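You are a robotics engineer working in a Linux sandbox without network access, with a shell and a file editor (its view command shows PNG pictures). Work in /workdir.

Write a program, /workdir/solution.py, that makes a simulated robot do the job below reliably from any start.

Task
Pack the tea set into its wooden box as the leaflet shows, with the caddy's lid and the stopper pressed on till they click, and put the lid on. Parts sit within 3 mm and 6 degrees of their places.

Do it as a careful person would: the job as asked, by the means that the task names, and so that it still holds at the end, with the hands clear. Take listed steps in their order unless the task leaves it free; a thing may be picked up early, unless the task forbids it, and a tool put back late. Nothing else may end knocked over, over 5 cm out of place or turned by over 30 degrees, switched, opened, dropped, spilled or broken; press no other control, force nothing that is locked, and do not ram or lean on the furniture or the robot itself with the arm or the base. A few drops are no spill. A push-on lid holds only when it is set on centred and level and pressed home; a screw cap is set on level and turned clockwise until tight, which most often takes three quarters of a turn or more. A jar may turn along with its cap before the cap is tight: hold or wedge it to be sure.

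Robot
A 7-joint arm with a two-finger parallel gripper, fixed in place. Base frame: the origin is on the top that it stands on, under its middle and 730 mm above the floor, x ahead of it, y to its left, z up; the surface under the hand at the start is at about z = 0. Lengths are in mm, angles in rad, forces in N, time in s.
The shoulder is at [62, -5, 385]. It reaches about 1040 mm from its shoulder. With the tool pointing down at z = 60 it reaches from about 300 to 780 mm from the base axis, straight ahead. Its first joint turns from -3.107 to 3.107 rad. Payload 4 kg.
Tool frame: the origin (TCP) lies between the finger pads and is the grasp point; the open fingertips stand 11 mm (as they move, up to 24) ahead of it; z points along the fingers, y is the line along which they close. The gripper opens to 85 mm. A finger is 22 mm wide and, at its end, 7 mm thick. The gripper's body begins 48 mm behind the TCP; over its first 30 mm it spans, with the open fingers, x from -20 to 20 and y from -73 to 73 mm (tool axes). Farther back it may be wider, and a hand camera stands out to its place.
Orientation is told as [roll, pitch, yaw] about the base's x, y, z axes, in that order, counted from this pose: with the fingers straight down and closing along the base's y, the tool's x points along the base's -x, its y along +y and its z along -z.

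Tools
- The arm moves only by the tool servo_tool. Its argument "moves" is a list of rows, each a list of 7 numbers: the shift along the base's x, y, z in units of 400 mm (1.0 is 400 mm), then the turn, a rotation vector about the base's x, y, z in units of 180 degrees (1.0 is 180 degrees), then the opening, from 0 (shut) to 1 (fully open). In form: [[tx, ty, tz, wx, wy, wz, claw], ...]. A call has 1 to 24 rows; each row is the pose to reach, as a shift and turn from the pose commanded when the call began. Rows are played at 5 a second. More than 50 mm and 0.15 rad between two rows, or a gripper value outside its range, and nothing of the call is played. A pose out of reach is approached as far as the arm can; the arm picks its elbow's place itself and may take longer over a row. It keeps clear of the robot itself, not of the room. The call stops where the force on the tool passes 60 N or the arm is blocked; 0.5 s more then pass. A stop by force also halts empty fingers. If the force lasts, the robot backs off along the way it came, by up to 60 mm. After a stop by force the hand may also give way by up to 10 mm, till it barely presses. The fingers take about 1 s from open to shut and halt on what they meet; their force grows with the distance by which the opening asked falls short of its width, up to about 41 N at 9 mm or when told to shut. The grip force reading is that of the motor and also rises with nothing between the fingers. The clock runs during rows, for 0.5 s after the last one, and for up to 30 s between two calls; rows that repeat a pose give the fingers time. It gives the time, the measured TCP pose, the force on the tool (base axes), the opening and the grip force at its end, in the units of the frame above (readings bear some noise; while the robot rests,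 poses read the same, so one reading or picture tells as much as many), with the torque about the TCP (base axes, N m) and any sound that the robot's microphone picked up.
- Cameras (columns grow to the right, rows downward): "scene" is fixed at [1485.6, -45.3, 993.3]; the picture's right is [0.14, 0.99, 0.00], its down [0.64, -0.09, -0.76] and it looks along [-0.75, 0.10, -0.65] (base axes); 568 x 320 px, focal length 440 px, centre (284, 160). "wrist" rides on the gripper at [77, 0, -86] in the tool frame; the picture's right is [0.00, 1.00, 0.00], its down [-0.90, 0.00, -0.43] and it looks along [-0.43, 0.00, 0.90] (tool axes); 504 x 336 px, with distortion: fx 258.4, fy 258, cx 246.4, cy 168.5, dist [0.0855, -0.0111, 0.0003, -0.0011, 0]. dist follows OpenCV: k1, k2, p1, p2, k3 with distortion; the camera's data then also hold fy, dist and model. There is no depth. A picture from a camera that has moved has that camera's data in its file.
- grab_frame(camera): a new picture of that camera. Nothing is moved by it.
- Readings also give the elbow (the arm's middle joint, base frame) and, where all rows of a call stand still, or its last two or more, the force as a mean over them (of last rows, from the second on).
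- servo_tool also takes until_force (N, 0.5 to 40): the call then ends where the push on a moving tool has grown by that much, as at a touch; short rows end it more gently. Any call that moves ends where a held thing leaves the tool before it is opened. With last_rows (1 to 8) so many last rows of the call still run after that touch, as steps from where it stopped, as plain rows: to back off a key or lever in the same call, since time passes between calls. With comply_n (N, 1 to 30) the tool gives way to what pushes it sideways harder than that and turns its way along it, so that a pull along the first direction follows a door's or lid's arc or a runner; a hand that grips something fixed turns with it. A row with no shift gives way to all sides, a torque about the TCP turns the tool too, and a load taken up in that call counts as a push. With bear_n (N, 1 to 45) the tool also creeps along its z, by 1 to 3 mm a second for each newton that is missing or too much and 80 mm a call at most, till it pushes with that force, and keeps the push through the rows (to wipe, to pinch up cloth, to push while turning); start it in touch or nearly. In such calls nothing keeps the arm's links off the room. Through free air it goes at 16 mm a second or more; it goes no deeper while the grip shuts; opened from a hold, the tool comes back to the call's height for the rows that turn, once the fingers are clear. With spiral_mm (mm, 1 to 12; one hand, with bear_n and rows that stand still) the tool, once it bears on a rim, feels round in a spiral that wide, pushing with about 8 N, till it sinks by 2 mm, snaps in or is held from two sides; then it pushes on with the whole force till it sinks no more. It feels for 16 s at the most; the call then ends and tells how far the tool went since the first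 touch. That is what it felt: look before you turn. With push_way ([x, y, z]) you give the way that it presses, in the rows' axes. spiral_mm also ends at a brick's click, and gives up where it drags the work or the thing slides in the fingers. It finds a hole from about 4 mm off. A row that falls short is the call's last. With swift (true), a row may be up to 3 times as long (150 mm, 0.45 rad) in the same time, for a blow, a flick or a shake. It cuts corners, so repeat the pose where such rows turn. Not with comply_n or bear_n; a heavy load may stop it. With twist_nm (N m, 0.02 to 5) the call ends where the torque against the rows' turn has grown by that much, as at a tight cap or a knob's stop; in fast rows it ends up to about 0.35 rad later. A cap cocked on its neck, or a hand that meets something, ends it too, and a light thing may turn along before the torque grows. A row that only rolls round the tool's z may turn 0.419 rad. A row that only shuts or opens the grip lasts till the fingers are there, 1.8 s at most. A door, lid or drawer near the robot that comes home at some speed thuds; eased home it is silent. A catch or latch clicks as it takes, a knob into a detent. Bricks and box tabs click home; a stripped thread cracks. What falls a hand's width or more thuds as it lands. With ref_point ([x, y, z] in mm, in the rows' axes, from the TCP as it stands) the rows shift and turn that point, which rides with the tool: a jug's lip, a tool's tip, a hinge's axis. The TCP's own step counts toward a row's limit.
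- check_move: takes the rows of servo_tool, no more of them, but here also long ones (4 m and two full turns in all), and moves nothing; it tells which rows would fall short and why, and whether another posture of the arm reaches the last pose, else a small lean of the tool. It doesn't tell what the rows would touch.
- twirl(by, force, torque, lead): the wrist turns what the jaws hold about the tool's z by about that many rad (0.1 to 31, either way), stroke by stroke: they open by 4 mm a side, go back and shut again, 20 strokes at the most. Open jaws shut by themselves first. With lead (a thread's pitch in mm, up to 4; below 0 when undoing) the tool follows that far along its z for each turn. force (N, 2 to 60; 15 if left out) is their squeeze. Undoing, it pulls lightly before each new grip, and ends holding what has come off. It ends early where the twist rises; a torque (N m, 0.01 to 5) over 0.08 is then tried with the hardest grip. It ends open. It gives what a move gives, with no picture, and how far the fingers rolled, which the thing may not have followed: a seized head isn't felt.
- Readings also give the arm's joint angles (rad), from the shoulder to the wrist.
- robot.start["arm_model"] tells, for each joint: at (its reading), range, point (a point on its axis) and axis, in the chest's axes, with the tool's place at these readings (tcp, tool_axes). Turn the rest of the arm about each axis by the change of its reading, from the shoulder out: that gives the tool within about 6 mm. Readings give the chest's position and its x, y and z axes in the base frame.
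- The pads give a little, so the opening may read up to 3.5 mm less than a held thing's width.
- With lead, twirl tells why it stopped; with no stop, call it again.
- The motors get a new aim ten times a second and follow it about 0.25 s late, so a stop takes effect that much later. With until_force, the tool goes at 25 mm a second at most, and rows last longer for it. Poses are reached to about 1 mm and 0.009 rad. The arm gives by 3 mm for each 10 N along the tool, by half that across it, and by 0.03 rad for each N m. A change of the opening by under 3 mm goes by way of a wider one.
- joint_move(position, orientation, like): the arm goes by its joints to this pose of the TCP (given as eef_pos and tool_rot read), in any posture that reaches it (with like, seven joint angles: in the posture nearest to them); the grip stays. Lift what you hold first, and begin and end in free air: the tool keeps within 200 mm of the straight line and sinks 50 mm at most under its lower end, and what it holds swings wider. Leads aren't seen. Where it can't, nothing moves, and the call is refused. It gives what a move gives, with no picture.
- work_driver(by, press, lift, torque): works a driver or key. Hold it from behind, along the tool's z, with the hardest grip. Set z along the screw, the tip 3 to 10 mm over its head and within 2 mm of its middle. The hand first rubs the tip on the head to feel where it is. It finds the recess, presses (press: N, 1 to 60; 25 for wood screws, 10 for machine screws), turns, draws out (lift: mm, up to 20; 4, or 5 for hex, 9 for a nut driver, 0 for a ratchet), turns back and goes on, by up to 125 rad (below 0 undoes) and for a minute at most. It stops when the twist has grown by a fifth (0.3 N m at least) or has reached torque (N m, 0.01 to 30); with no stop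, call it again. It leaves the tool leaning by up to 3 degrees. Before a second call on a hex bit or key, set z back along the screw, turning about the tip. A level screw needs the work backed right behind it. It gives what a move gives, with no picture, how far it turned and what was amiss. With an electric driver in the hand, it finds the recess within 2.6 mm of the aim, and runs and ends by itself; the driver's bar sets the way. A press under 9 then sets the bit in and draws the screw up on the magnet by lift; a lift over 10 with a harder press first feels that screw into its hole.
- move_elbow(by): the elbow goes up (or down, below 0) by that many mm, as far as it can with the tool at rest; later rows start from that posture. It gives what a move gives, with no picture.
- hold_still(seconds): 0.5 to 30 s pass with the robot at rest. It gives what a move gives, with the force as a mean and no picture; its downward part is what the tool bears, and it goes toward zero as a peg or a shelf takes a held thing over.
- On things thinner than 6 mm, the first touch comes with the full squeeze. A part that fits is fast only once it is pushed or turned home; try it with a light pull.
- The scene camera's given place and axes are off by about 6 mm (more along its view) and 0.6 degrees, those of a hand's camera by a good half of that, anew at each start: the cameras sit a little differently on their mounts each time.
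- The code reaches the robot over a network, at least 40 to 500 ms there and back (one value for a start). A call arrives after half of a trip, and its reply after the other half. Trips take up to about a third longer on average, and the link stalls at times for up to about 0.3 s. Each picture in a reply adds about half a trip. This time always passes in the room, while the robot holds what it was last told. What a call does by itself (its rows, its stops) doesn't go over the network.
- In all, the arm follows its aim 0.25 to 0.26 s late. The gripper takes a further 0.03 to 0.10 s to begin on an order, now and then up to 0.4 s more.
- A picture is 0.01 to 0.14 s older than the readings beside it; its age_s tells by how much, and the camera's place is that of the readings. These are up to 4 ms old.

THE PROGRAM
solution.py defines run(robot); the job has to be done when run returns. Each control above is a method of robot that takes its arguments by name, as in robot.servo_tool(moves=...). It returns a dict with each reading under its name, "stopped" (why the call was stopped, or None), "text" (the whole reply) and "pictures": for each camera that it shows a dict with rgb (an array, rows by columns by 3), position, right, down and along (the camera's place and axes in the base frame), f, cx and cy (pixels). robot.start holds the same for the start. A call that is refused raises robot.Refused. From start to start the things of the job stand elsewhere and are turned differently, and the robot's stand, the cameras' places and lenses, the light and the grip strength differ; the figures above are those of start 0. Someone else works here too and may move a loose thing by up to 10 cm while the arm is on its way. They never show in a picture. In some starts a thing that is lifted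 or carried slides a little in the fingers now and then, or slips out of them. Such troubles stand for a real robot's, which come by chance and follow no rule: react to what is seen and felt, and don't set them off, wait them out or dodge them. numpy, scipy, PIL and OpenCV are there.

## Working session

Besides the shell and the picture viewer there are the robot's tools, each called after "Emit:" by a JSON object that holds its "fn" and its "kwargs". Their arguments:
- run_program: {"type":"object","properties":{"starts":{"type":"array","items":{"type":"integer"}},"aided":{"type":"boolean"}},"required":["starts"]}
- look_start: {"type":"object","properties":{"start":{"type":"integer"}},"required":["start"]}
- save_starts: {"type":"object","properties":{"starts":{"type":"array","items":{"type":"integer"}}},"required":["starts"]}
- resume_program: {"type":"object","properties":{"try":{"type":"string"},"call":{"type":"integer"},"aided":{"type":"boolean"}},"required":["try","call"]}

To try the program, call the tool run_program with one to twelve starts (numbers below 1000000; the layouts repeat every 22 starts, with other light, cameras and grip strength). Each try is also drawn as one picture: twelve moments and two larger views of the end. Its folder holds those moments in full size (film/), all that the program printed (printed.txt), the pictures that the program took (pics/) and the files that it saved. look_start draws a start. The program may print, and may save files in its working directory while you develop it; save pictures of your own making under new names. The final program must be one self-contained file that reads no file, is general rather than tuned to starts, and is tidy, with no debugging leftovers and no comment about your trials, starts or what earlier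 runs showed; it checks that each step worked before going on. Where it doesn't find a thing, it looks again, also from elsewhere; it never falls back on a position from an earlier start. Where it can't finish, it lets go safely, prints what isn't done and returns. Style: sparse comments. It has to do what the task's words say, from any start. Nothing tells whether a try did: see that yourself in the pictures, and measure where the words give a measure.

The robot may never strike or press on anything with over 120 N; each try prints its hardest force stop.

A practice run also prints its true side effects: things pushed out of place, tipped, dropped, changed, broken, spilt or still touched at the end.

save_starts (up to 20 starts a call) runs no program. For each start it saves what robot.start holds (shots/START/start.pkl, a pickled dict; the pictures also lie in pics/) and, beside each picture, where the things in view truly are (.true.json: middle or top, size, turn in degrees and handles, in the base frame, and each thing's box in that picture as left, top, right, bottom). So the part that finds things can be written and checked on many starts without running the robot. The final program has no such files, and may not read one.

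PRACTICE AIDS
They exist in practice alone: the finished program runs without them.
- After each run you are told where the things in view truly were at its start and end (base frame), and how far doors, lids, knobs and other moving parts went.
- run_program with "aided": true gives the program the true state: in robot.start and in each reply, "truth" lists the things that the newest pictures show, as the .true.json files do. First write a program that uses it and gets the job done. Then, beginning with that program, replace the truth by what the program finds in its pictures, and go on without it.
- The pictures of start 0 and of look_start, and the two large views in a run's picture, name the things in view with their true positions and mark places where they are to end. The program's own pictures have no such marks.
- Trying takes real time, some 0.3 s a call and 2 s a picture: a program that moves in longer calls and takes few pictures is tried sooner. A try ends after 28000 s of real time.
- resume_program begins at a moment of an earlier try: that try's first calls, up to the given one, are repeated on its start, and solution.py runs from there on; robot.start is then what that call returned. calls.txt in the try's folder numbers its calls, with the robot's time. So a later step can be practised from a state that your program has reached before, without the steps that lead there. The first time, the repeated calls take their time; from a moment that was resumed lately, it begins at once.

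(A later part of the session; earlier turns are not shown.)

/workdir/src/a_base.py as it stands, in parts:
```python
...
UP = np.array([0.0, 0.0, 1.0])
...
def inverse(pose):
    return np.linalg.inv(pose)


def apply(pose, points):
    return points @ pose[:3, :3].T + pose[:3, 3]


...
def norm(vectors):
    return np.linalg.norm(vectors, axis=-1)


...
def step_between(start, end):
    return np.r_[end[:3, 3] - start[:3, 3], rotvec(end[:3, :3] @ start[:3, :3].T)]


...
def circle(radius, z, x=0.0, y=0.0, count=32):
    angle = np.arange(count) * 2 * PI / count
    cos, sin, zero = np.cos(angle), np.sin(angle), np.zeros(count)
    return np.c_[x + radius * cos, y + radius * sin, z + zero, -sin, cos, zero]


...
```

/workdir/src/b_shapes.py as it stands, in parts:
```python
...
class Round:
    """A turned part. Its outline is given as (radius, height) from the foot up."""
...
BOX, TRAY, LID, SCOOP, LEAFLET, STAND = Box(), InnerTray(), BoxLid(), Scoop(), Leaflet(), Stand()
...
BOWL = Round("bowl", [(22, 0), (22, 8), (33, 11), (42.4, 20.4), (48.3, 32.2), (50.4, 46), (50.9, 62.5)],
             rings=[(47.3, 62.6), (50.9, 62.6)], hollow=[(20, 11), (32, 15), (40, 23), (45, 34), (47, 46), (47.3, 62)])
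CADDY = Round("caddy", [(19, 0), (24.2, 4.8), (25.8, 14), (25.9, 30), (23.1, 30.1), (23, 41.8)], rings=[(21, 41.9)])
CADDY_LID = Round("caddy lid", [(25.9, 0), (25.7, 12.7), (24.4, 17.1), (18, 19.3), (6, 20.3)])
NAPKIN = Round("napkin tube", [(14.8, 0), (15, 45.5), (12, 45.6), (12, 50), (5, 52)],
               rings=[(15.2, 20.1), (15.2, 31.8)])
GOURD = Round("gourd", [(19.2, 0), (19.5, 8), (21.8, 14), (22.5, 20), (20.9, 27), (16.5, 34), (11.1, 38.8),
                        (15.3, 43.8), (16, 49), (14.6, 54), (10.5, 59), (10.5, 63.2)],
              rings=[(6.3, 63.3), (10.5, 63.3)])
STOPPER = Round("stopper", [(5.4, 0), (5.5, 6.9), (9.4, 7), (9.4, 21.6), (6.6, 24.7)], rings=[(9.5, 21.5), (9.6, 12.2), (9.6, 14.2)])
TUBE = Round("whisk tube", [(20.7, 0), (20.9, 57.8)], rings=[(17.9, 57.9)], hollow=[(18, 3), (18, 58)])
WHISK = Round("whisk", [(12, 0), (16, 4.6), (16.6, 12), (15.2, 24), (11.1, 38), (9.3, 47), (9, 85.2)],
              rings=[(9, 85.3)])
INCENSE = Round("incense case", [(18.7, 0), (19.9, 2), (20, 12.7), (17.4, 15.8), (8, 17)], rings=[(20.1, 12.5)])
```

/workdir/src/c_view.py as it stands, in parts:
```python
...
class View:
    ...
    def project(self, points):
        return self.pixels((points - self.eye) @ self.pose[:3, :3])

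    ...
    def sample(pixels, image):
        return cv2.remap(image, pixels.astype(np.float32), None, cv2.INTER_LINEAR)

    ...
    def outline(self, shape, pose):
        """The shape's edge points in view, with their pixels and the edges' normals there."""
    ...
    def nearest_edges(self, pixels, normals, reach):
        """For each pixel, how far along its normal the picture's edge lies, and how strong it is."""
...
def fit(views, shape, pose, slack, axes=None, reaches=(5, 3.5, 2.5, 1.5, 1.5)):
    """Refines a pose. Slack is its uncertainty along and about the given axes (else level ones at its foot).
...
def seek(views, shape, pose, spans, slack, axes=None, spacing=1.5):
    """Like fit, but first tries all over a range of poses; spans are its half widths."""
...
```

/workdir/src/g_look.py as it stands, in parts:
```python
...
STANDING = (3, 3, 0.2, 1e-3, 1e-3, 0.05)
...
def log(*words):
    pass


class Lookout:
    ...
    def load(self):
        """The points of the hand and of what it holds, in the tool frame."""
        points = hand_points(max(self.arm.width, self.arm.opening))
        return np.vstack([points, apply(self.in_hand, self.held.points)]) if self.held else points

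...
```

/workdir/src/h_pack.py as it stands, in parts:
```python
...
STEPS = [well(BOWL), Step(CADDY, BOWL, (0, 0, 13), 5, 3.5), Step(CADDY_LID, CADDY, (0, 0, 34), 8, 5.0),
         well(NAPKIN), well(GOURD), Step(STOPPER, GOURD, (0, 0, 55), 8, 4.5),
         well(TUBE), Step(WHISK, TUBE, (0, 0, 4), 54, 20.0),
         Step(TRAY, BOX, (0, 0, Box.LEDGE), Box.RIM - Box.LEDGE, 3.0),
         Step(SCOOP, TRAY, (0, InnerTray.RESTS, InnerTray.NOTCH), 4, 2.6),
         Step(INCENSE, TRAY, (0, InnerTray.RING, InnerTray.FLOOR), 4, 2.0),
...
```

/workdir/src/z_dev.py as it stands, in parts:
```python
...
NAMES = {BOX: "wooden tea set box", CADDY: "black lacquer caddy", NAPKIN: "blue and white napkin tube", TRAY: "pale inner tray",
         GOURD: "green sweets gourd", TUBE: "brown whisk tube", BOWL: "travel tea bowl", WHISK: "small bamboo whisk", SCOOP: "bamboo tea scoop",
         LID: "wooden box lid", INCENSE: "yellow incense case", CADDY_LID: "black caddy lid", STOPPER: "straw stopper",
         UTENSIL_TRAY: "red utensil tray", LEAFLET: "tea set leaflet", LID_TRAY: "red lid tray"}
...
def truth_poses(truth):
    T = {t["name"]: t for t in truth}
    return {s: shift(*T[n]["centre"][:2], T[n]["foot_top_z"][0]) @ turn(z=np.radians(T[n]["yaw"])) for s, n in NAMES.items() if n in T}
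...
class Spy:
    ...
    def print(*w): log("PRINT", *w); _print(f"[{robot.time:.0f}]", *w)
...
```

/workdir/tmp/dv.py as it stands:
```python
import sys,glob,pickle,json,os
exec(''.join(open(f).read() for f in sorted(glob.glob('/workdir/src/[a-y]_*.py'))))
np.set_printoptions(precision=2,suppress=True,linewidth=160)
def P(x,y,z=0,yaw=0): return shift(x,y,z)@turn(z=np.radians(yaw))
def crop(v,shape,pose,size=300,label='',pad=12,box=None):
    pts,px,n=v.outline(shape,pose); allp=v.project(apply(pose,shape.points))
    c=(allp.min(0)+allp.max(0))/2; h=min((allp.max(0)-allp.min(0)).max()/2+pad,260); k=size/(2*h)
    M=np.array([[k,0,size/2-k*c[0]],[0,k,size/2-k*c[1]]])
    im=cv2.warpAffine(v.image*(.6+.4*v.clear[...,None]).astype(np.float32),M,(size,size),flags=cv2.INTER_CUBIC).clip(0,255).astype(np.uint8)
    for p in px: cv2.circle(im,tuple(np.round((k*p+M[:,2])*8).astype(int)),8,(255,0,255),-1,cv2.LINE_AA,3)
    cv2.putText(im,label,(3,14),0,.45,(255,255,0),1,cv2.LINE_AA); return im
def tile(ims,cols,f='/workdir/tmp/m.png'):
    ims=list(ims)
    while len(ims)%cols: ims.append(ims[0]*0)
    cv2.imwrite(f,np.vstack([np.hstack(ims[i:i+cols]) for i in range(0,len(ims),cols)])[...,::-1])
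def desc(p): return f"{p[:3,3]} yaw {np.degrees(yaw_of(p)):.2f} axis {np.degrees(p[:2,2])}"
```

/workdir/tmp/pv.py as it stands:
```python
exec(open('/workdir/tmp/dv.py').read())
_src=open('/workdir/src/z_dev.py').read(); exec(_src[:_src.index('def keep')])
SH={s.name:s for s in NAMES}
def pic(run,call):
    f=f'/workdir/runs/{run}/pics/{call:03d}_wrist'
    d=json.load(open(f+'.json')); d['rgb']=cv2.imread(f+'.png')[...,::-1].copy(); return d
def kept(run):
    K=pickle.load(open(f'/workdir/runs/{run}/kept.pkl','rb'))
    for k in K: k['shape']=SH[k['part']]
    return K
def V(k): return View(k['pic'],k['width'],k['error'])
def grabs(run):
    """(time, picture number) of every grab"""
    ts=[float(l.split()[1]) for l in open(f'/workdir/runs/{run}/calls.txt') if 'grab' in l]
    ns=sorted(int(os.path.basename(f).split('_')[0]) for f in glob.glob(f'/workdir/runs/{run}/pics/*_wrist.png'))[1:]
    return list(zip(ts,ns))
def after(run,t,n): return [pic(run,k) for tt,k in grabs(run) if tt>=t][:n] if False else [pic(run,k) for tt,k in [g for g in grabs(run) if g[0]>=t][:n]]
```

View /workdir/tmp/m.png

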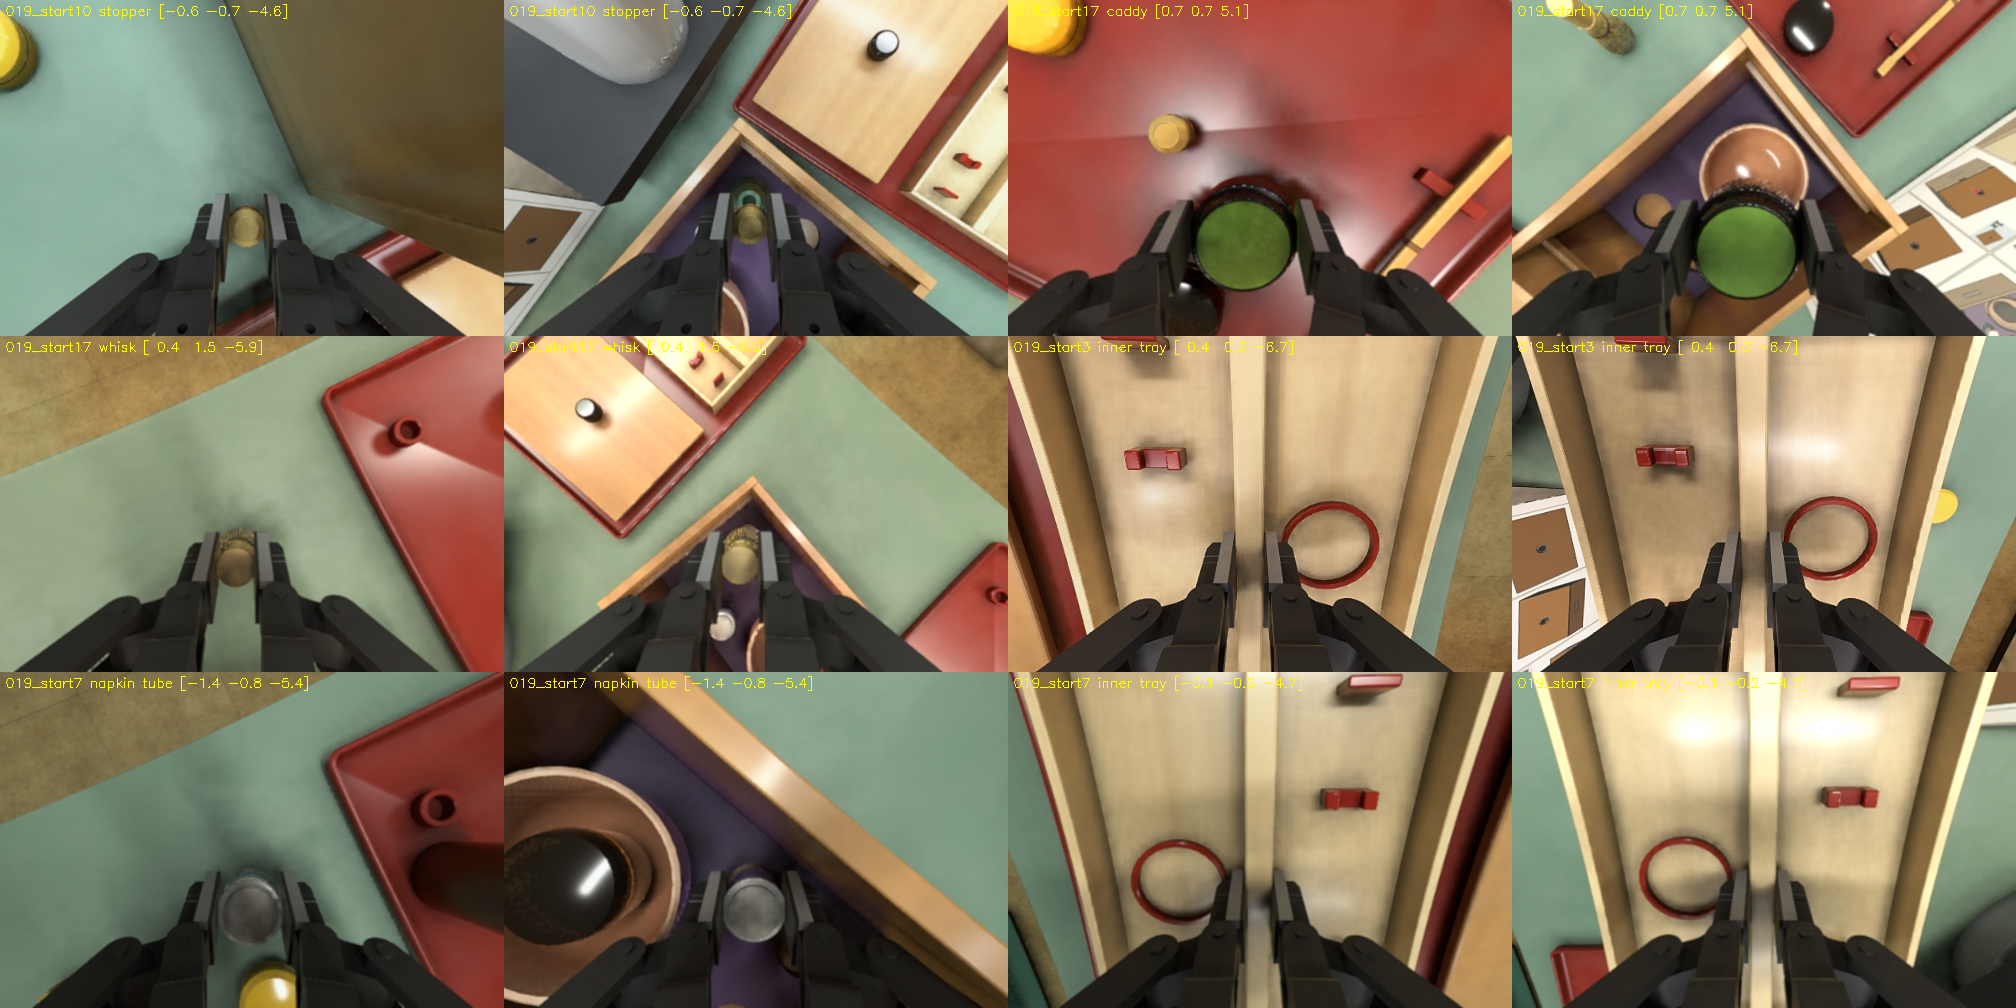

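```bash
cd /workdir && cat > tmp/sl4.py <<'EOF'
exec(open('/workdir/tmp/pv.py').read())
import sys
data=pickle.load(open('/workdir/tmp/slides.pkl','rb'))
def mark(view,shape,pose):
    points,pixels,normals=view.outline(shape,pose)
    off,strength=view.nearest_edges(pixels,normals,3.0)
    keep=strength>0.25
    return apply(inverse(view.tool),points[keep]),(normals*off[:,None])[keep],normals[keep],np.minimum(strength[keep],1)
def slid(view,mk,moves):
    pts,off,normals,w=mk
    P=apply(view.tool,pts)[None]+moves[:,None]
    pix=view.project(P)+off
    g=norm(view.sample(pix+0.7*normals,view.roots)-view.sample(pix-0.7*normals,view.roots))
    side=(norm(view.sample(pix+2.4*normals,view.roots)-view.sample(pix+1.0*normals,view.roots))+norm(view.sample(pix-1.0*normals,view.roots)-view.sample(pix-2.4*normals,view.roots)))/2
    return (np.tanh(g)-np.tanh(side))@w/w.sum()
res={}
for d in data:
    if abs(d['d'][2])>10: continue
    part=SH[d['part']]; v0,v1=V(d['ref']),V(d['now'])
    ih=inverse(v1.tool)@d['now']['pose']
    mk=mark(v0,part,v0.tool@ih)
    s=np.arange(-10,8.01,0.25); sc=slid(v1,mk,np.outer(s,UP)); ref=slid(v0,mk,np.zeros((1,3)))[0]
    e=s[np.argmax(sc)]
    res.setdefault(part.name,[]).append((e,d['d'][2],sc.max()/ref,sc[40]/ref,d['run'][4:]+'@%d'%d['now']['time']))
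for n,r in res.items():
    a=np.array([x[:4] for x in r]); err=a[:,0]-a[:,1]-0
    print(n,len(r),'med',np.median(err).round(2),'rms',np.std(err).round(2),'min ratio',a[:,2].min().round(2))
    for x in r:
        if abs(x[0])>1.6 or abs(x[1])>2.2: print('     ',x[4],np.round(x[:4],2))
EOF
python3 tmp/sl4.py
```

```text
bowl 33 med 0.02 rms 0.47 min ratio -0.03
caddy 57 med 0.01 rms 0.98 min ratio 0.11
      start1@402 [-2.   -0.18  0.5   0.15]
      start1@410 [-1.75 -0.17  0.96  0.17]
      start2@262 [ 3.    2.46  0.85 -0.28]
      start2@269 [ 3.25  3.25  1.03 -0.42]
      start17@264 [ 5.5   5.13  0.58 -0.48]
      start17@272 [ 2.5   5.71  0.57 -0.14]
      start7@240 [-2.25  0.46  0.4   0.05]
      start7@248 [-2.25 -0.43  0.62  0.22]
      start9@187 [-3.25 -0.11  0.41  0.2 ]
      start9@194 [-2.75  0.5   0.57  0.25]
caddy lid 60 med -0.2 rms 3.18 min ratio 0.19
      start1@473 [4.5  0.2  0.39 0.15]
      start1@479 [ 5.75 -0.3   0.25  0.09]
      start14@368 [6.75 0.29 0.55 0.33]
      start14@378 [ 7.   -0.09  0.6   0.5 ]
      start7@364 [-3.    0.72  0.25  0.16]
      start7@370 [-3.25  0.9   0.38  0.29]
      start7@430 [-3.5   0.11  0.22  0.17]
      start7@492 [6.5  0.2  0.88 0.14]
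      start7@497 [6.25 0.09 1.04 0.4 ]
      start0@260 [-4.25 -0.15  0.33  0.31]
      start0@265 [4.25 0.1  0.32 0.3 ]
      start15@231 [ 6.75 -0.06  0.47  0.03]
      start15@234 [6.   0.18 0.45 0.3 ]
      start15@239 [6.25 0.23 0.51 0.25]
      start17@336 [-3.5   0.22  0.24  0.06]
      start19@265 [6.75 0.1  0.62 0.22]
      start3@332 [7.25 0.35 0.31 0.18]
      start4@264 [7.   0.24 0.4  0.04]
      start5@248 [7.   0.61 0.64 0.11]
      start9@230 [7.5  0.94 0.48 0.26]
napkin tube 54 med 0.1 rms 1.09 min ratio 0.1
      start0@326 [7.25 0.01 0.1  0.09]
      start19@564 [-2.5  -2.9   0.9  -0.69]
      start19@572 [-1.75 -3.07  0.63 -0.12]
      start19@579 [-2.5  -2.46  0.8  -1.23]
      start7@381 [-2.25 -2.52  0.49 -0.31]
      start7@389 [-4.75 -5.42  0.34 -0.29]
      start7@399 [-4.75 -4.85  0.24 -0.3 ]
      start9@295 [ 1.75  0.31  0.62 -0.27]
gourd 47 med 0.79 rms 1.4 min ratio -0.1
      start2@507 [ 1.75 -0.29  0.44  0.24]
      start2@515 [ 1.75 -0.74  0.48  0.26]
      start10@496 [ 3.5  -0.07  0.29 -0.03]
      start10@505 [3.25 0.04 0.35 0.08]
      start3@455 [ 8.   -0.67 -0.1  -0.25]
      start9@346 [2.   0.11 0.52 0.38]
      start9@353 [ 1.75 -0.59  0.52  0.42]
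stopper 55 med 0.24 rms 2.75 min ratio 0.03
      start14@819 [-1.75 -0.75  0.83  0.46]
      start14@885 [-8.75 -0.3   0.69  0.25]
      start14@890 [-8.5  -0.6   0.68 -0.19]
      start0@453 [ 8.   -0.37  0.03 -0.08]
      start10@601 [-4.5  -4.57  0.7  -0.19]
      start10@607 [-3.75 -3.87  1.2  -0.26]
      start13@589 [-7.25 -0.87  0.83  0.36]
      start17@572 [-7.75 -0.42  0.56  0.44]
      start19@710 [-3.   -2.04  0.59 -0.31]
      start3@958 [-5.25  0.15  0.73  0.7 ]
      start3@1308 [ 7.5  -0.07  0.13  0.11]
      start7@806 [-1.75 -2.89  0.73  0.48]
whisk tube 39 med -0.15 rms 0.63 min ratio 0.26
      start0@507 [ 1.75 -0.19  0.38  0.06]
whisk 39 med 0.48 rms 1.54 min ratio -0.27
      start2@711 [-3.25 -3.03  0.89  0.06]
      start2@716 [-3.75 -2.72  0.74 -0.31]
      start0@571 [ 3.75 -0.43  0.44 -0.45]
      start0@576 [ 3.75 -0.42  0.46 -0.28]
      start10@783 [ 1.75 -0.8   0.66  0.51]
      start17@704 [-5.25 -5.9   0.55 -0.55]
      start17@710 [-5.   -5.57  0.35 -0.86]
      start19@823 [-2.   -0.02  0.28  0.21]
      start19@828 [-2.5  -0.12  0.29  0.23]
      start3@1427 [-1.75 -0.    1.    0.87]
      start3@1434 [ 4.25 -1.41 -0.1  -0.16]
      start3@1439 [-2.5  -1.71  0.09 -0.03]
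inner tray 49 med 0.47 rms 0.35 min ratio 0.57
      start3@1620 [-6.75 -6.71  0.79 -0.42]
      start3@1622 [-6.75 -6.43  0.74 -0.39]
      start3@1634 [-6.75 -6.87  0.75 -0.38]
      start7@1141 [-4.5  -4.72  0.91 -0.78]
      start7@1145 [-4.25 -4.69  0.57 -0.71]
      start7@1206 [-4.5  -4.14  0.88 -0.62]
      start7@1210 [-4.5  -4.7   0.95 -0.62]
      start7@1225 [-4.5  -5.27  0.89 -0.58]
scoop 34 med 0.89 rms 3.46 min ratio 0.22
      start14@2742 [ 4.5  -0.11  0.64  0.51]
      start14@2745 [ 4.75 -0.56  0.77  0.67]
      start2@1015 [7.75 0.32 0.63 0.52]
      start2@1018 [ 6.5  -0.18  0.46  0.31]
      start13@909 [4.   0.01 0.98 0.68]
      start15@772 [ 6.75 -0.46  0.52  0.38]
      start17@936 [-6.75 -0.92  1.23  0.66]
      start17@940 [-3.   -0.51  1.14  0.88]
      start19@988 [ 5.5  -0.36  0.55  0.16]
      start19@996 [ 6.75 -0.32  0.48  0.17]
      start4@726 [ 8.   -0.24  1.32  0.47]
      start4@730 [-4.   -0.05  0.82  0.78]
      start6@791 [ 5.75 -0.41  0.78  0.5 ]
      start6@794 [8.   0.09 0.33 0.28]
      start9@676 [5.   0.04 0.36 0.25]
incense case 34 med 0.32 rms 0.52 min ratio 0.32
box lid 33 med 0.29 rms 0.44 min ratio 0.51
```

```bash
cd /workdir && grep -h "PRINT" runs/019_start*/log.txt | sed -e 's/^[^P]*PRINT//' | cut -c1-90 | sort | uniq -c | sort -rn; cat > tmp/sl5.py <<'EOF'
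exec(open('/workdir/tmp/pv.py').read())
data=pickle.load(open('/workdir/tmp/slides.pkl','rb'))
for name in ('inner tray','box lid','bowl'):
  rows=[]
  for d in data:
    if d['part']!=name or abs(d['d'][2])>10: continue
    part=SH[name]; v0,v1=V(d['ref']),V(d['now'])
    ih=inverse(v1.tool)@d['now']['pose']
    pose,s=seek([v1],part,v1.tool@ih,(0,0,7,0,0,0),(3,1,3,1e-3,0.05,1e-3),v1.tool)
    st=step_between(v1.tool@ih,pose); st=np.r_[st[:3],v1.tool[:3,1]@st[3:]*57.3]
    rows.append(np.r_[st[:2],st[2]-d['d'][2],st[3],s])
    if norm(st[:2])>1 or abs(st[2])>1.5 or abs(st[3])>1: print('  ',d['run'],round(d['now']['time']),st.round(1),round(s,2),d['d'].round(1),d['tilt'])
  rows=np.array(rows); print(name,len(rows),rows.mean(0).round(2),rows.std(0).round(2),rows[:,4].min())
EOF
python3 tmp/sl5.py
```

```text
     12  Trying again: the hand touched something beside the inner tray.
      8  The tea set is packed and the lid is on.
      5  Trying again: the hand has no room to take the inner tray.
      3  Trying again: the caddy lid is nowhere to be seen.
      3  Trying again: the caddy lid does not sit in its place.
      2  Trying again: the napkin tube is no longer where it was.
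      2  Trying again: a move was cut short (stopped in row 8: the held thing left the tool; the c
      1  Trying again: the stopper is no longer where it was.
      1  Trying again: the napkin tube does not go into its place.
      1  Trying again: the inner tray slipped out.
      1  Trying again: the inner tray slid in the fingers.
      1  Trying again: the inner tray is nowhere to be seen.
      1  Trying again: the inner tray does not sit in its place.
      1  Trying again: the inner tray does not go into its place.
      1  Trying again: the hand touched something beside the stopper.
      1  Trying again: the gourd slid in the fingers.
      1  Trying again: the caddy does not sit in its place.
      1  Trying again: the box lid is no longer where it was.
      1  Trying again: the bowl is no longer where it was.
      1  Trying again: a move was cut short (stopped in row 9: the held thing left the tool; the c
      1  Not done: inner tray, scoop, incense case, box lid.
   019_start3 1620 [-0.1  0.1 -6.8  0.3] 0.73 [ 0.4  0.3 -6.7] 0
   019_start3 1622 [-0.1  0.1 -6.8  0.3] 0.71 [ 0.6 -0.1 -6.4] 0
   019_start3 1634 [ 0.2 -0.  -6.7 -0. ] 0.77 [ 0.2  0.2 -6.9] 0
   019_start7 1142 [-0.2 -0.1 -3.7 -0.3] 0.73 [-0.1 -0.2 -4.7] 1
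   019_start7 1145 [-0.3 -0.3 -3.6 -0.1] 0.66 [-0.4 -0.6 -4.7] 1
   019_start7 1207 [-0.3  0.2 -4.  -0.3] 0.75 [-0.9  0.6 -4.1] 0
   019_start7 1210 [-0.3  0.3 -4.  -0.3] 0.76 [-0.6  0.9 -4.7] 0
   019_start7 1225 [-0.3  0.4 -4.  -0.4] 0.75 [-0.9  0.4 -5.3] 0
inner tray 49 [-0.03  0.01  0.73 -0.04  0.77] [0.14 0.14 0.45 0.17 0.04] 0.6593499898910522
box lid 33 [-0.02 -0.05  0.36  0.05  0.81] [0.26 0.32 0.49 0.17 0.05] 0.6666666865348816
   018_start7 172 [ 2.2  0.7 -1.5  2.6] 0.95 [-0.1  0.5 -1.1] 2
bowl 33 [ 0.16  0.03 -0.14  0.22  0.94] [0.44 0.2  0.44 0.46 0.03] 0.8322963118553162
```

```bash
cd /workdir && cat > tmp/of.py <<'EOF'
exec(open('/workdir/tmp/pv.py').read())
import sys,re
def nominal(part):
    st=next(s for s in STEPS if s.part is part)
    return np.array(st.place,float)+(nominal(st.base) if st.base is not BOX else 0)
for run in sorted(os.path.basename(d) for d in glob.glob(f'/workdir/runs/{sys.argv[1]}_start*') if os.path.exists(d+'/kept.pkl')):
    K=kept(run); out=[]
    for l in open(f'/workdir/runs/{run}/log.txt'):
        m=re.match(r'\[(\d+) #\d+\] placed (.*?) \[(.*)\] (.*)',l)
        if m:
            t=int(m[1]); part=SH[m[2]]; est=np.array(m[3].split(),float)
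            k=[k for k in K if k['shape'] is part and abs(k['time']-t)<1.5][-1]
            T=truth_poses(list(k['truth'].values()))
            if part in T:
                o=T[part][:3,3]-apply(T[BOX],nominal(part))
                out.append(f"{m[2][:7]}:{norm(o[:2]):.1f}/{norm(est[:2]):.1f}/{norm(o[:2]-est[:2]):.1f}z{o[2]:+.0f}t{k['truth'][NAMES[part]]['tilt']}")
    print(run[4:],' '.join(out))
EOF
python3 tmp/of.py 019; python3 - <<'EOF'
import pickle
K=pickle.load(open('/workdir/runs/019_start19/kept.pkl','rb'))
for n,t in K[-1]['truth'].items(): print(t)
EOF
```

```text
start0 bowl:0.5/0.4/1.0z+0t0 caddy:0.5/0.3/0.4z+0t0 caddy l:1.5/1.8/1.2z+0t0 napkin :0.4/0.6/0.8z+0t0 gourd:1.9/1.8/0.6z+0t0 stopper:0.9/1.1/0.4z+0t0 whisk t:1.5/1.1/0.7z+0t0 whisk:0.9/1.7/1.1z+0t0 inner t:1.0/1.2/0.2z+0t0 scoop:1.0/2.2/1.4z+0t0 incense:1.5/2.1/0.6z+0t0 box lid:1.0/1.2/0.9z+0t0
start10 bowl:0.4/1.0/0.5z+0t0 caddy:0.4/0.8/0.4z+0t0 caddy l:0.7/0.9/1.4z+0t0 napkin :0.7/0.5/0.2z+0t0 gourd:0.6/0.7/0.4z+0t0 stopper:1.4/0.3/1.1z+0t0 whisk t:1.5/0.9/0.6z+0t0 whisk:2.1/1.8/0.2z+0t0
start13 bowl:1.4/0.7/0.9z+0t0 caddy:1.4/0.8/0.7z+0t0 caddy l:0.8/1.6/1.0z+0t0 napkin :0.7/0.7/1.0z+0t0 gourd:0.6/0.4/0.6z+0t0 stopper:1.0/1.1/0.7z+0t0 whisk t:1.2/1.2/0.1z+0t0 whisk:2.5/2.5/0.2z+0t0 inner t:2.0/1.3/0.7z+0t0 scoop:0.7/1.5/1.3z+0t0 incense:1.3/1.3/0.2z+0t0 box lid:1.0/1.2/1.2z+0t0
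start15 bowl:0.1/0.5/0.6z+0t0 caddy:1.1/0.8/0.3z+0t0 caddy l:0.1/1.3/1.2z+0t0 napkin :0.7/0.7/0.1z+0t0 gourd:0.6/0.7/0.2z+0t0 stopper:1.6/0.9/1.0z+0t0 whisk t:0.9/0.4/0.5z+0t0 whisk:0.9/0.4/0.5z+0t0 inner t:1.4/1.1/0.5z+0t0 scoop:1.9/0.4/1.5z+0t0 incense:2.0/1.9/0.6z+0t0 box lid:0.0/0.4/0.4z+0t0
start17 bowl:1.1/1.0/0.5z+0t0 caddy:1.6/1.5/0.6z+0t0 caddy l:2.2/2.2/0.7z+1t0 napkin :1.2/1.0/1.3z+0t0 gourd:0.8/0.9/0.4z+0t0 stopper:0.8/0.8/0.4z+0t0 whisk t:1.2/0.7/0.6z+0t0 whisk:1.9/1.2/0.7z+0t0 inner t:1.0/0.6/0.5z+0t0 scoop:0.4/0.2/0.6z+0t0 incense:1.1/1.4/0.3z+0t0 box lid:0.0/0.2/0.2z+0t0
start19 bowl:1.3/0.8/0.9z+0t0 caddy:0.8/1.7/0.9z+0t0 caddy l:2.7/3.8/1.2z+0t0 caddy l:2.8/3.1/1.4z+0t0 caddy l:1.5/1.8/1.4z+0t0 napkin :1.2/1.3/0.8z+0t0 gourd:1.1/0.7/0.8z+0t0 stopper:1.5/1.6/0.3z+0t0 whisk t:0.9/1.2/0.3z+0t0 whisk:2.3/1.8/0.5z+0t0 inner t:0.0/0.4/0.4z+0t0 scoop:1.5/2.1/0.8z+0t0 incense:1.8/1.3/0.7z+0t0 box lid:1.0/1.3/0.7z+0t0
start3 bowl:1.6/0.8/0.8z+0t0 caddy:4.3/4.5/0.6z+0t0 caddy:1.6/1.2/0.7z+0t0 caddy l:1.5/1.6/1.4z+0t0 napkin :0.9/0.6/1.4z+0t0 gourd:2.9/1.4/1.5z+0t0 stopper:1.9/0.8/1.1z+0t0 whisk t:1.2/1.3/0.8z+0t0 whisk:1.5/1.4/0.5z+0t0 inner t:1.0/1.0/0.2z+0t0 scoop:0.3/0.9/1.2z+0t0 incense:1.6/2.1/0.6z+0t0
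start4 bowl:0.8/0.8/0.1z+0t0 caddy:0.3/0.2/0.5z+0t0 caddy l:0.8/1.8/1.7z+0t0 napkin :1.0/0.8/1.0z+0t0 gourd:0.5/1.0/0.5z+0t0 stopper:1.4/1.0/0.4z+0t0 whisk t:0.5/0.2/0.5z+0t0 whisk:0.8/0.6/0.7z+0t0 inner t:1.0/0.5/0.7z+0t0 scoop:0.2/0.1/0.2z+0t0 incense:1.4/1.2/1.5z+0t0 box lid:0.0/0.3/0.3z+0t0
start5 bowl:1.4/0.5/0.9z+0t0 caddy:1.4/0.8/1.0z+0t0 caddy l:1.3/3.2/2.2z+0t0
start6 bowl:1.6/1.1/0.5z+0t0 caddy:0.5/0.4/0.3z+0t0 caddy l:1.9/1.5/0.4z+0t0 napkin :0.8/0.7/1.0z+0t0 gourd:1.3/0.8/0.5z+0t0 stopper:0.7/0.3/0.6z+0t0 whisk t:0.7/1.1/0.5z+0t0 whisk:0.7/1.1/0.5z+0t0 inner t:1.4/0.6/0.9z+0t0 scoop:0.9/1.5/1.6z+0t0 incense:1.1/0.9/0.9z+0t0 box lid:1.0/0.9/0.3z+0t0
start7 bowl:0.8/0.9/0.2z+0t0 caddy:1.7/1.0/0.8z+0t0 caddy l:1.7/2.3/1.2z+0t0 napkin :1.4/1.1/1.8z+0t0 gourd:0.3/1.1/0.8z+0t0 stopper:1.2/0.8/0.4z+0t0 whisk t:1.7/1.3/0.6z+0t0 whisk:0.4/0.7/0.3z+0t0 inner t:4.5/4.1/0.5z-30t17
start9 bowl:1.1/0.9/0.3z+0t0 caddy:1.1/0.8/0.3z+0t0 caddy l:1.4/1.8/1.2z+0t0 napkin :1.1/0.5/1.3z+0t0 gourd:0.9/1.3/0.5z+0t0 stopper:0.5/0.6/1.1z+0t0 whisk t:0.8/0.7/0.2z+0t0 whisk:0.9/1.1/0.6z+0t0 inner t:1.0/0.4/0.6z+0t0 scoop:0.5/1.6/2.1z+0t0 incense:0.9/0.7/0.4z+0t0 box lid:0.0/0.6/0.6z+0t0
{'name': 'wooden tea set box', 'centre': [393.0, 67.0, 67.0], 'size': [240.0, 170.0, 134.0], 'yaw': 59.0, 'tilt': 0, 'foot_top_z': [0.0, 134.0]}
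{'name': 'black lacquer caddy', 'centre': [368.0, 24.0, 42.0], 'size': [52.0, 52.0, 42.0], 'yaw': 53.0, 'tilt': 0, 'foot_top_z': [21.0, 63.0]}
{'name': 'blue and white napkin tube', 'centre': [365.0, 108.0, 34.0], 'size': [30.0, 30.0, 52.0], 'yaw': -83.0, 'tilt': 0, 'foot_top_z': [8.0, 60.0]}
{'name': 'pale inner tray', 'centre': [393.0, 68.0, 113.0], 'size': [222.0, 152.0, 25.0], 'yaw': 59.0, 'tilt': 0, 'foot_top_z': [100.0, 125.0]}
{'name': 'green sweets gourd', 'centre': [400.0, 150.0, 40.0], 'size': [45.0, 45.0, 63.0], 'yaw': 53.0, 'tilt': 0, 'foot_top_z': [8.0, 71.0]}
{'name': 'brown whisk tube', 'centre': [464.0, 110.0, 37.0], 'size': [42.0, 42.0, 58.0], 'yaw': 123.0, 'tilt': 0, 'foot_top_z': [8.0, 66.0]}
{'name': 'travel tea bowl', 'centre': [368.0, 23.0, 39.0], 'size': [102.0, 99.0, 62.0], 'yaw': 130.0, 'tilt': 0, 'foot_top_z': [8.0, 70.0]}
{'name': 'small bamboo whisk', 'centre': [465.0, 109.0, 55.0], 'size': [33.0, 33.0, 85.0], 'yaw': -47.0, 'tilt': 0, 'foot_top_z': [12.0, 97.0]}
{'name': 'bamboo tea scoop', 'centre': [359.0, 87.0, 116.0], 'size': [163.0, 10.0, 9.0], 'yaw': 60.0, 'tilt': 0, 'foot_top_z': [111.0, 120.0]}
{'name': 'wooden box lid', 'centre': [393.0, 68.0, 145.0], 'size': [240.0, 170.0, 33.0], 'yaw': 59.0, 'tilt': 0, 'foot_top_z': [128.0, 161.0]}
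{'name': 'yellow incense case', 'centre': [425.0, 48.0, 113.0], 'size': [40.0, 40.0, 17.0], 'yaw': -180.0, 'tilt': 0, 'foot_top_z': [104.0, 121.0]}
{'name': 'black caddy lid', 'centre': [368.0, 24.0, 65.0], 'size': [53.0, 53.0, 20.0], 'yaw': 65.0, 'tilt': 0, 'foot_top_z': [55.0, 76.0]}
{'name': 'straw stopper', 'centre': [400.0, 150.0, 76.0], 'size': [19.0, 19.0, 25.0], 'yaw': -47.0, 'tilt': 0, 'foot_top_z': [63.0, 88.0]}
{'name': 'tea set leaflet', 'centre': [328.0, -308.0, 133.0], 'size': [420.0, 193.0, 265.0], 'yaw': 132.0, 'tilt': 0, 'foot_top_z': [0.0, 265.0]}
{'name': 'empty can', 'centre': [-269.0, -325.0, 42.0], 'size': [53.0, 52.0, 104.0], 'yaw': -65.0, 'tilt': 0, 'foot_top_z': [-10.0, 94.0]}
{'name': 'red utensil tray', 'centre': [631.0, -69.0, 7.0], 'size': [280.0, 340.0, 14.0], 'yaw': 135.0, 'tilt': 0, 'foot_top_z': [0.0, 14.0]}
{'name': 'red lid tray', 'centre': [194.0, 350.0, 7.0], 'size': [280.0, 380.0, 14.0], 'yaw': 133.0, 'tilt': 0, 'foot_top_z': [0.0, 14.0]}
{'name': 'orange staff t-shirt', 'centre': [692.0, -501.0, 10.0], 'corners': [[667.0, -716.0, 4.0], [901.0, -489.0, 19.0], [704.0, -294.0, 21.0], [476.0, -518.0, 14.0]], 'top_z': 34.0, 'own_corners': [[612.0, -645.0, 9.0], [547.0, -579.0, 8.0], [582.0, -471.0, 10.0], [723.0, -612.0, 10.0]], 'lies_open': 0.28, 'neck': [562.0, -631.0, 2.0]}
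{'name': 'blue staff t-shirt', 'centre': [-218.0, 408.0, 10.0], 'corners': [[-242.0, 193.0, 15.0], [-10.0, 421.0, 26.0], [-205.0, 616.0, 16.0], [-434.0, 382.0, 10.0]], 'top_z': 32.0, 'own_corners': [[-298.0, 265.0, 9.0], [-363.0, 330.0, 8.0], [-328.0, 438.0, 10.0], [-186.0, 298.0, 10.0]], 'lies_open': 0.28, 'neck': [-347.0, 278.0, 2.0]}
```

```bash
cd /workdir && cat > tmp/cl.py <<'EOF'
exec(open('/workdir/tmp/pv.py').read())
import itertools
G=[]
for run in sorted(os.path.basename(d) for d in glob.glob('/workdir/runs/019_start*') if os.path.exists(d+'/kept.pkl')):
    K=kept(run)
    for key,g in itertools.groupby(K,lambda k:(k['part'],k['tag'],k['time'])):
        g=list(g)
        if key[1]=='track' and len(g)>=2 and g[0]['shape'] is not BOX:
            T=truth_poses(list(g[0]['truth'].values()))
            if g[0]['shape'] in T and g[0]['truth'][NAMES[g[0]['shape']]]['tilt']<2:
                G.append(dict(run=run,part=key[0],time=key[2],views=[{a:k[a] for a in ('pic','width','error')} for k in g],pose=g[0]['pose'],true=T[g[0]['shape']],box=T[BOX]))
pickle.dump(G,open('/workdir/tmp/tracks.pkl','wb'))
for n in SH:
  for inbox in (0,1):
    e=np.array([(g['pose']-g['true'])[:2,3] for g in G if g['part']==n and (g['true'][2,3]>7.5 and n!='scoop' or g['true'][2,3]>50)==inbox])
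    if len(e):
        e=e[norm(e)<6]; print(n,inbox,len(e),'rms',np.sqrt((e**2).sum(1).mean()).round(2),'max',norm(e).max().round(2))
EOF
python3 tmp/cl.py
```

```text
caddy 0 12 rms 0.9 max 1.53
caddy 1 14 rms 0.82 max 1.15
napkin tube 0 14 rms 0.84 max 1.12
napkin tube 1 11 rms 1.05 max 1.58
inner tray 0 32 rms 1.02 max 1.52
inner tray 1 9 rms 0.84 max 1.35
gourd 0 12 rms 0.83 max 1.71
gourd 1 11 rms 0.76 max 1.39
whisk tube 0 11 rms 0.88 max 1.53
whisk tube 1 11 rms 0.73 max 1.26
bowl 0 14 rms 0.91 max 1.49
bowl 1 12 rms 0.82 max 1.27
whisk 0 11 rms 0.81 max 1.14
whisk 1 11 rms 0.98 max 1.69
scoop 0 9 rms 1.1 max 1.93
scoop 1 9 rms 1.56 max 2.69
box lid 0 10 rms 1.61 max 2.33
box lid 1 8 rms 1.01 max 1.48
incense case 0 9 rms 0.66 max 1.05
incense case 1 9 rms 0.89 max 1.36
caddy lid 0 12 rms 0.88 max 1.52
caddy lid 1 17 rms 1.26 max 2.46
stopper 0 10 rms 0.97 max 1.29
stopper 1 16 rms 1.0 max 1.59
```

```bash
cd /workdir && cat > tmp/cl2.py <<'EOF'
exec(open('/workdir/tmp/pv.py').read())
G=pickle.load(open('/workdir/tmp/tracks.pkl','rb'))
L=[g for g in G if g['part']=='caddy lid']
for g in L: g['V']=[V(k) for k in g['views']]
def test(shape,label):
    out=[]
    for inbox in (0,1):
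        E=[];S=[]
        for g in L:
            if (g['true'][2,3]>7.5)!=inbox: continue
            start=g['pose'].copy(); start[2,3]=g['true'][2,3]
            if norm((start-g['true'])[:2,3])>6: continue
            p,s=seek(g['V'],shape,start,(4,4,0,0,0,0),STANDING)
            E.append((p-g['true'])[:2,3]); S.append(s)
        E=np.array(E); out.append(f"rms {np.sqrt((E**2).sum(1).mean()):.2f} max {norm(E).max():.2f} sup {np.mean(S):.2f} min {np.min(S):.2f}")
    print(label,' | '.join(out))
test(CADDY_LID,'now')
for d in (0.4,0.8,1.2,1.6,2.0):
    o=CADDY_LID.outline.copy(); o[:,0]-=d
    test(Round('x',o),f'slim {d}')
for r,z in ((24.4,17.1),(23.5,17.5),(22.5,18),(25,15.5)):
    class Top(Round):
        def edges(self,eye): return circle(r,z,count=40)
    test(Top('x',CADDY_LID.outline),f'ring {r} {z}')
EOF
python3 tmp/cl2.py
```

```text
now rms 0.88 max 1.53 sup 0.92 min 0.82 | rms 1.29 max 2.48 sup 0.63 min 0.44
slim 0.4 rms 0.85 max 1.58 sup 0.97 min 0.91 | rms 0.94 max 1.76 sup 0.77 min 0.59
slim 0.8 rms 0.86 max 1.44 sup 0.92 min 0.74 | rms 0.80 max 1.40 sup 0.88 min 0.81
slim 1.2 rms 1.24 max 2.72 sup 0.74 min 0.52 | rms 0.86 max 1.29 sup 0.87 min 0.78
slim 1.6 rms 1.79 max 3.40 sup 0.57 min 0.49 | rms 1.02 max 1.59 sup 0.68 min 0.54
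slim 2.0 rms 2.04 max 2.89 sup 0.54 min 0.45 | rms 1.52 max 2.20 sup 0.62 min 0.55
ring 24.4 17.1 rms 1.02 max 1.51 sup 0.78 min 0.66 | rms 0.74 max 1.43 sup 0.81 min 0.61
ring 23.5 17.5 rms 1.35 max 2.10 sup 0.55 min 0.46 | rms 1.04 max 1.96 sup 0.77 min 0.61
ring 22.5 18 rms 2.53 max 3.80 sup 0.43 min 0.38 | rms 2.14 max 3.03 sup 0.51 min 0.46
ring 25 15.5 rms 0.98 max 1.70 sup 0.79 min 0.72 | rms 0.96 max 1.97 sup 0.66 min 0.58
```

```bash
cd /workdir && cat > tmp/cl3.py <<'EOF'
exec(open('/workdir/tmp/pv.py').read())
G=pickle.load(open('/workdir/tmp/tracks.pkl','rb'))
def test(L,shape,label):
    out=[]
    for inbox in (0,1):
        E=[];S=[]
        for g in L:
            if (g['true'][2,3]>7.5)!=inbox: continue
            start=g['pose'].copy(); start[2,3]=g['true'][2,3]
            if norm((start-g['true'])[:2,3])>6: continue
            p,s=fit(g['V'],shape,start,STANDING)
            E.append((p-g['true'])[:2,3]); S.append(s)
        E=np.array(E); out.append(f"rms {np.sqrt((E**2).sum(1).mean()):.2f} max {norm(E).max():.2f} sup {np.mean(S):.2f} min {np.min(S):.2f}")
    print(label,' | '.join(out))
for part in (CADDY,NAPKIN,GOURD,STOPPER,TUBE,WHISK,INCENSE,BOWL):
    L=[g for g in G if g['part']==part.name]
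    for g in L: g['V']=[V(k) for k in g['views']]
    for d in (-0.3,0,0.3,0.6):
        o=part.outline.copy(); o[:,0]-=d
        test(L,Round('x',o,part.rings),f'{part.name} slim {d}')
EOF
python3 tmp/cl3.py
```

```text
caddy slim -0.3 rms 0.92 max 1.57 sup 0.78 min 0.70 | rms 0.94 max 1.73 sup 0.77 min 0.53
caddy slim 0 rms 0.91 max 1.53 sup 0.78 min 0.68 | rms 1.30 max 2.20 sup 0.74 min 0.57
caddy slim 0.3 rms 0.96 max 1.62 sup 0.73 min 0.69 | rms 1.55 max 2.76 sup 0.71 min 0.58
caddy slim 0.6 rms 1.08 max 1.85 sup 0.66 min 0.60 | rms 1.41 max 2.48 sup 0.67 min 0.61
napkin tube slim -0.3 rms 0.82 max 1.17 sup 0.72 min 0.56 | rms 0.96 max 1.42 sup 0.63 min 0.52
napkin tube slim 0 rms 0.85 max 1.11 sup 0.74 min 0.59 | rms 1.03 max 1.51 sup 0.65 min 0.54
napkin tube slim 0.3 rms 0.89 max 1.19 sup 0.75 min 0.62 | rms 1.19 max 1.73 sup 0.63 min 0.50
napkin tube slim 0.6 rms 0.94 max 1.22 sup 0.68 min 0.55 | rms 1.66 max 2.33 sup 0.55 min 0.41
gourd slim -0.3 rms 0.83 max 1.66 sup 0.88 min 0.83 | rms 0.73 max 1.23 sup 0.85 min 0.83
gourd slim 0 rms 0.84 max 1.73 sup 0.89 min 0.85 | rms 0.74 max 1.29 sup 0.86 min 0.83
gourd slim 0.3 rms 0.86 max 1.82 sup 0.88 min 0.81 | rms 0.75 max 1.32 sup 0.84 min 0.78
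gourd slim 0.6 rms 0.90 max 1.92 sup 0.77 min 0.60 | rms 0.73 max 1.25 sup 0.71 min 0.61
stopper slim -0.3 rms 0.99 max 1.52 sup 0.86 min 0.74 | rms 0.93 max 1.36 sup 0.83 min 0.73
stopper slim 0 rms 0.97 max 1.30 sup 0.90 min 0.77 | rms 0.97 max 1.53 sup 0.83 min 0.72
stopper slim 0.3 rms 0.98 max 1.28 sup 0.91 min 0.81 | rms 0.97 max 1.62 sup 0.84 min 0.71
stopper slim 0.6 rms 0.98 max 1.27 sup 0.91 min 0.79 | rms 0.97 max 1.67 sup 0.83 min 0.68
whisk tube slim -0.3 rms 0.88 max 1.54 sup 0.88 min 0.76 | rms 0.75 max 1.21 sup 0.78 min 0.68
whisk tube slim 0 rms 0.89 max 1.52 sup 0.93 min 0.86 | rms 0.74 max 1.23 sup 0.83 min 0.71
whisk tube slim 0.3 rms 0.88 max 1.51 sup 0.95 min 0.89 | rms 0.72 max 1.20 sup 0.84 min 0.74
whisk tube slim 0.6 rms 0.87 max 1.46 sup 0.92 min 0.80 | rms 0.71 max 1.06 sup 0.82 min 0.73
whisk slim -0.3 rms 0.79 max 1.13 sup 0.85 min 0.75 | rms 1.01 max 1.81 sup 0.79 min 0.73
whisk slim 0 rms 0.81 max 1.14 sup 0.87 min 0.83 | rms 0.97 max 1.67 sup 0.80 min 0.75
whisk slim 0.3 rms 0.81 max 1.16 sup 0.86 min 0.80 | rms 0.95 max 1.51 sup 0.77 min 0.67
whisk slim 0.6 rms 0.80 max 1.20 sup 0.81 min 0.76 | rms 0.97 max 1.46 sup 0.68 min 0.56
incense case slim -0.3 rms 0.62 max 0.87 sup 0.95 min 0.91 | rms 0.93 max 1.36 sup 0.92 min 0.88
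incense case slim 0 rms 0.65 max 0.98 sup 0.96 min 0.93 | rms 0.87 max 1.35 sup 0.92 min 0.84
incense case slim 0.3 rms 0.65 max 0.99 sup 0.97 min 0.94 | rms 0.84 max 1.30 sup 0.91 min 0.86
incense case slim 0.6 rms 0.65 max 0.94 sup 0.96 min 0.91 | rms 0.84 max 1.31 sup 0.87 min 0.75
bowl slim -0.3 rms 0.91 max 1.35 sup 0.94 min 0.92 | rms 0.82 max 1.24 sup 0.95 min 0.90
bowl slim 0 rms 0.92 max 1.36 sup 0.94 min 0.92 | rms 0.80 max 1.26 sup 0.95 min 0.91
bowl slim 0.3 rms 0.93 max 1.41 sup 0.94 min 0.89 | rms 0.81 max 1.28 sup 0.93 min 0.89
bowl slim 0.6 rms 0.93 max 1.40 sup 0.89 min 0.77 | rms 0.81 max 1.26 sup 0.86 min 0.70
```

```bash
cd /workdir && cat > tmp/cl4.py <<'EOF'
exec(open('/workdir/tmp/pv.py').read())
G=pickle.load(open('/workdir/tmp/tracks.pkl','rb'))
ims=[]
for g in G:
    if g['part'] in('scoop',):
        VV=[V(k) for k in g['views']]
        R=g['true'][:3,:3]
        start=g['pose'].copy(); start[2,3]=g['true'][2,3]
        p,s=fit(VV,SH[g['part']],start,STANDING)
        print(g['run'],g['part'],g['true'][2,3],((g['pose']-g['true'])[:3,3]@R).round(1),((p-g['true'])[:3,3]@R).round(1),round(s,2), 'vs box',(inverse(g['box'])@p)[:3,3].round(1),(inverse(g['box'])@g['true'])[:3,3].round(1))
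        if g['true'][2,3]>50 and len(ims)<6:
            v=VV[0]; im=cv2.resize(g['views'][0]['pic']['rgb'],None,fx=4,fy=4,interpolation=cv2.INTER_CUBIC)
            pts,pix,n=v.outline(SCOOP,p)
            for q in pix: cv2.circle(im,tuple(((q+.5)*4).astype(int).tolist()),2,(0,0,255),-1)
            c=((pix.mean(0)+.5)*4).astype(int); im=np.pad(im,((450,450),(450,450),(0,0)))[c[1]+50:c[1]+850,c[0]+50:c[0]+850]
            ims.append(cv2.resize(im,(660,660)))
cv2.imwrite('/workdir/tmp/m.png',np.vstack([np.hstack(ims[:3]),np.hstack(ims[3:6])])[...,::-1])
EOF
python3 tmp/cl4.py
```

```text
019_start0 scoop 12.0 [-0.4  0.7  1.2] [-0.   0.7  0. ] 0.96 vs box [301.8  -0.4  12. ] [301.5   0.3  12. ]
019_start0 scoop 111.0 [-1.2 -0.7  0.9] [-1.2 -1.   0. ] 0.84 vs box [ -2.   37.6 111. ] [ -0.8  38.6 111. ]
019_start13 scoop 12.0 [-1.7  1.   0.1] [-1.7  1.   0. ] 0.95 vs box [-297.8    9.7   12. ] [-296.2    8.7   12. ]
019_start13 scoop 111.0 [-1.   1.3 -0.9] [-1.2  1.2  0. ] 0.73 vs box [ -0.5  39.4 111. ] [  0.7  38.2 111. ]
019_start15 scoop 12.0 [0.5 0.1 0.3] [0.6 0.1 0. ] 0.93 vs box [-295.    45.3   12. ] [-295.6   45.3   12. ]
019_start15 scoop 111.0 [-0.3  1.6 -0.4] [-0.4  1.6  0. ] 0.81 vs box [  1.   38.4 111. ] [  1.4  36.8 111. ]
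019_start17 scoop 12.0 [-1.3  0.4  0.8] [-1.1  0.5  0.1] 0.97 vs box [-294.9   -1.2   12.1] [-293.7   -1.6   12. ]
019_start17 scoop 111.0 [-0.9  0.4 -0.3] [-1.   0.3  0. ] 0.75 vs box [ -0.7  38.  111. ] [  0.3  37.6 111. ]
019_start19 scoop 12.0 [-1.4  0.6  0.8] [-1.2  0.7  0. ] 0.89 vs box [-121.2 -243.5   12. ] [-120.2 -242.6   12. ]
019_start19 scoop 111.0 [-0.8  0.2  0.1] [-0.8  0.2  0. ] 0.81 vs box [ -1.2  39.7 111. ] [ -0.4  39.4 111. ]
019_start3 scoop 12.0 [-1.   0.2  1. ] [-0.8  0.3  0. ] 0.89 vs box [-307.3   86.3   12. ] [-306.6   85.9   12. ]
019_start3 scoop 111.0 [ 0.4 -0.2  0. ] [ 0.4 -0.2  0. ] 0.81 vs box [  0.2  38.1 111. ] [ -0.2  38.3 111. ]
019_start4 scoop 12.0 [-0.4  0.1  1.2] [-0.3  0.2  0.1] 0.95 vs box [-297.1  -22.8   12.1] [-296.8  -22.9   12. ]
019_start4 scoop 111.0 [-0.6  0.6  0.7] [-0.5  0.9  0. ] 0.8 vs box [ -0.7  38.9 111. ] [ -0.2  38.  111. ]
019_start6 scoop 12.0 [0.1 0.1 0.7] [0.3 0.1 0. ] 0.95 vs box [245.5 214.7  12. ] [245.6 215.   12. ]
019_start6 scoop 111.0 [-1.1 -1.9 -0.1] [-1.1 -1.9  0. ] 0.81 vs box [ -1.9  36.6 111. ] [ -0.7  38.5 111. ]
019_start9 scoop 12.0 [-1.   0.3  0.4] [-0.9  0.4  0. ] 0.92 vs box [-287.8   28.5   12. ] [-286.8   28.2   12. ]
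019_start9 scoop 111.0 [-0.2  2.7 -0.4] [-0.3  2.6  0. ] 0.77 vs box [ -0.2  40.1 111. ] [  0.2  37.5 111. ]
```

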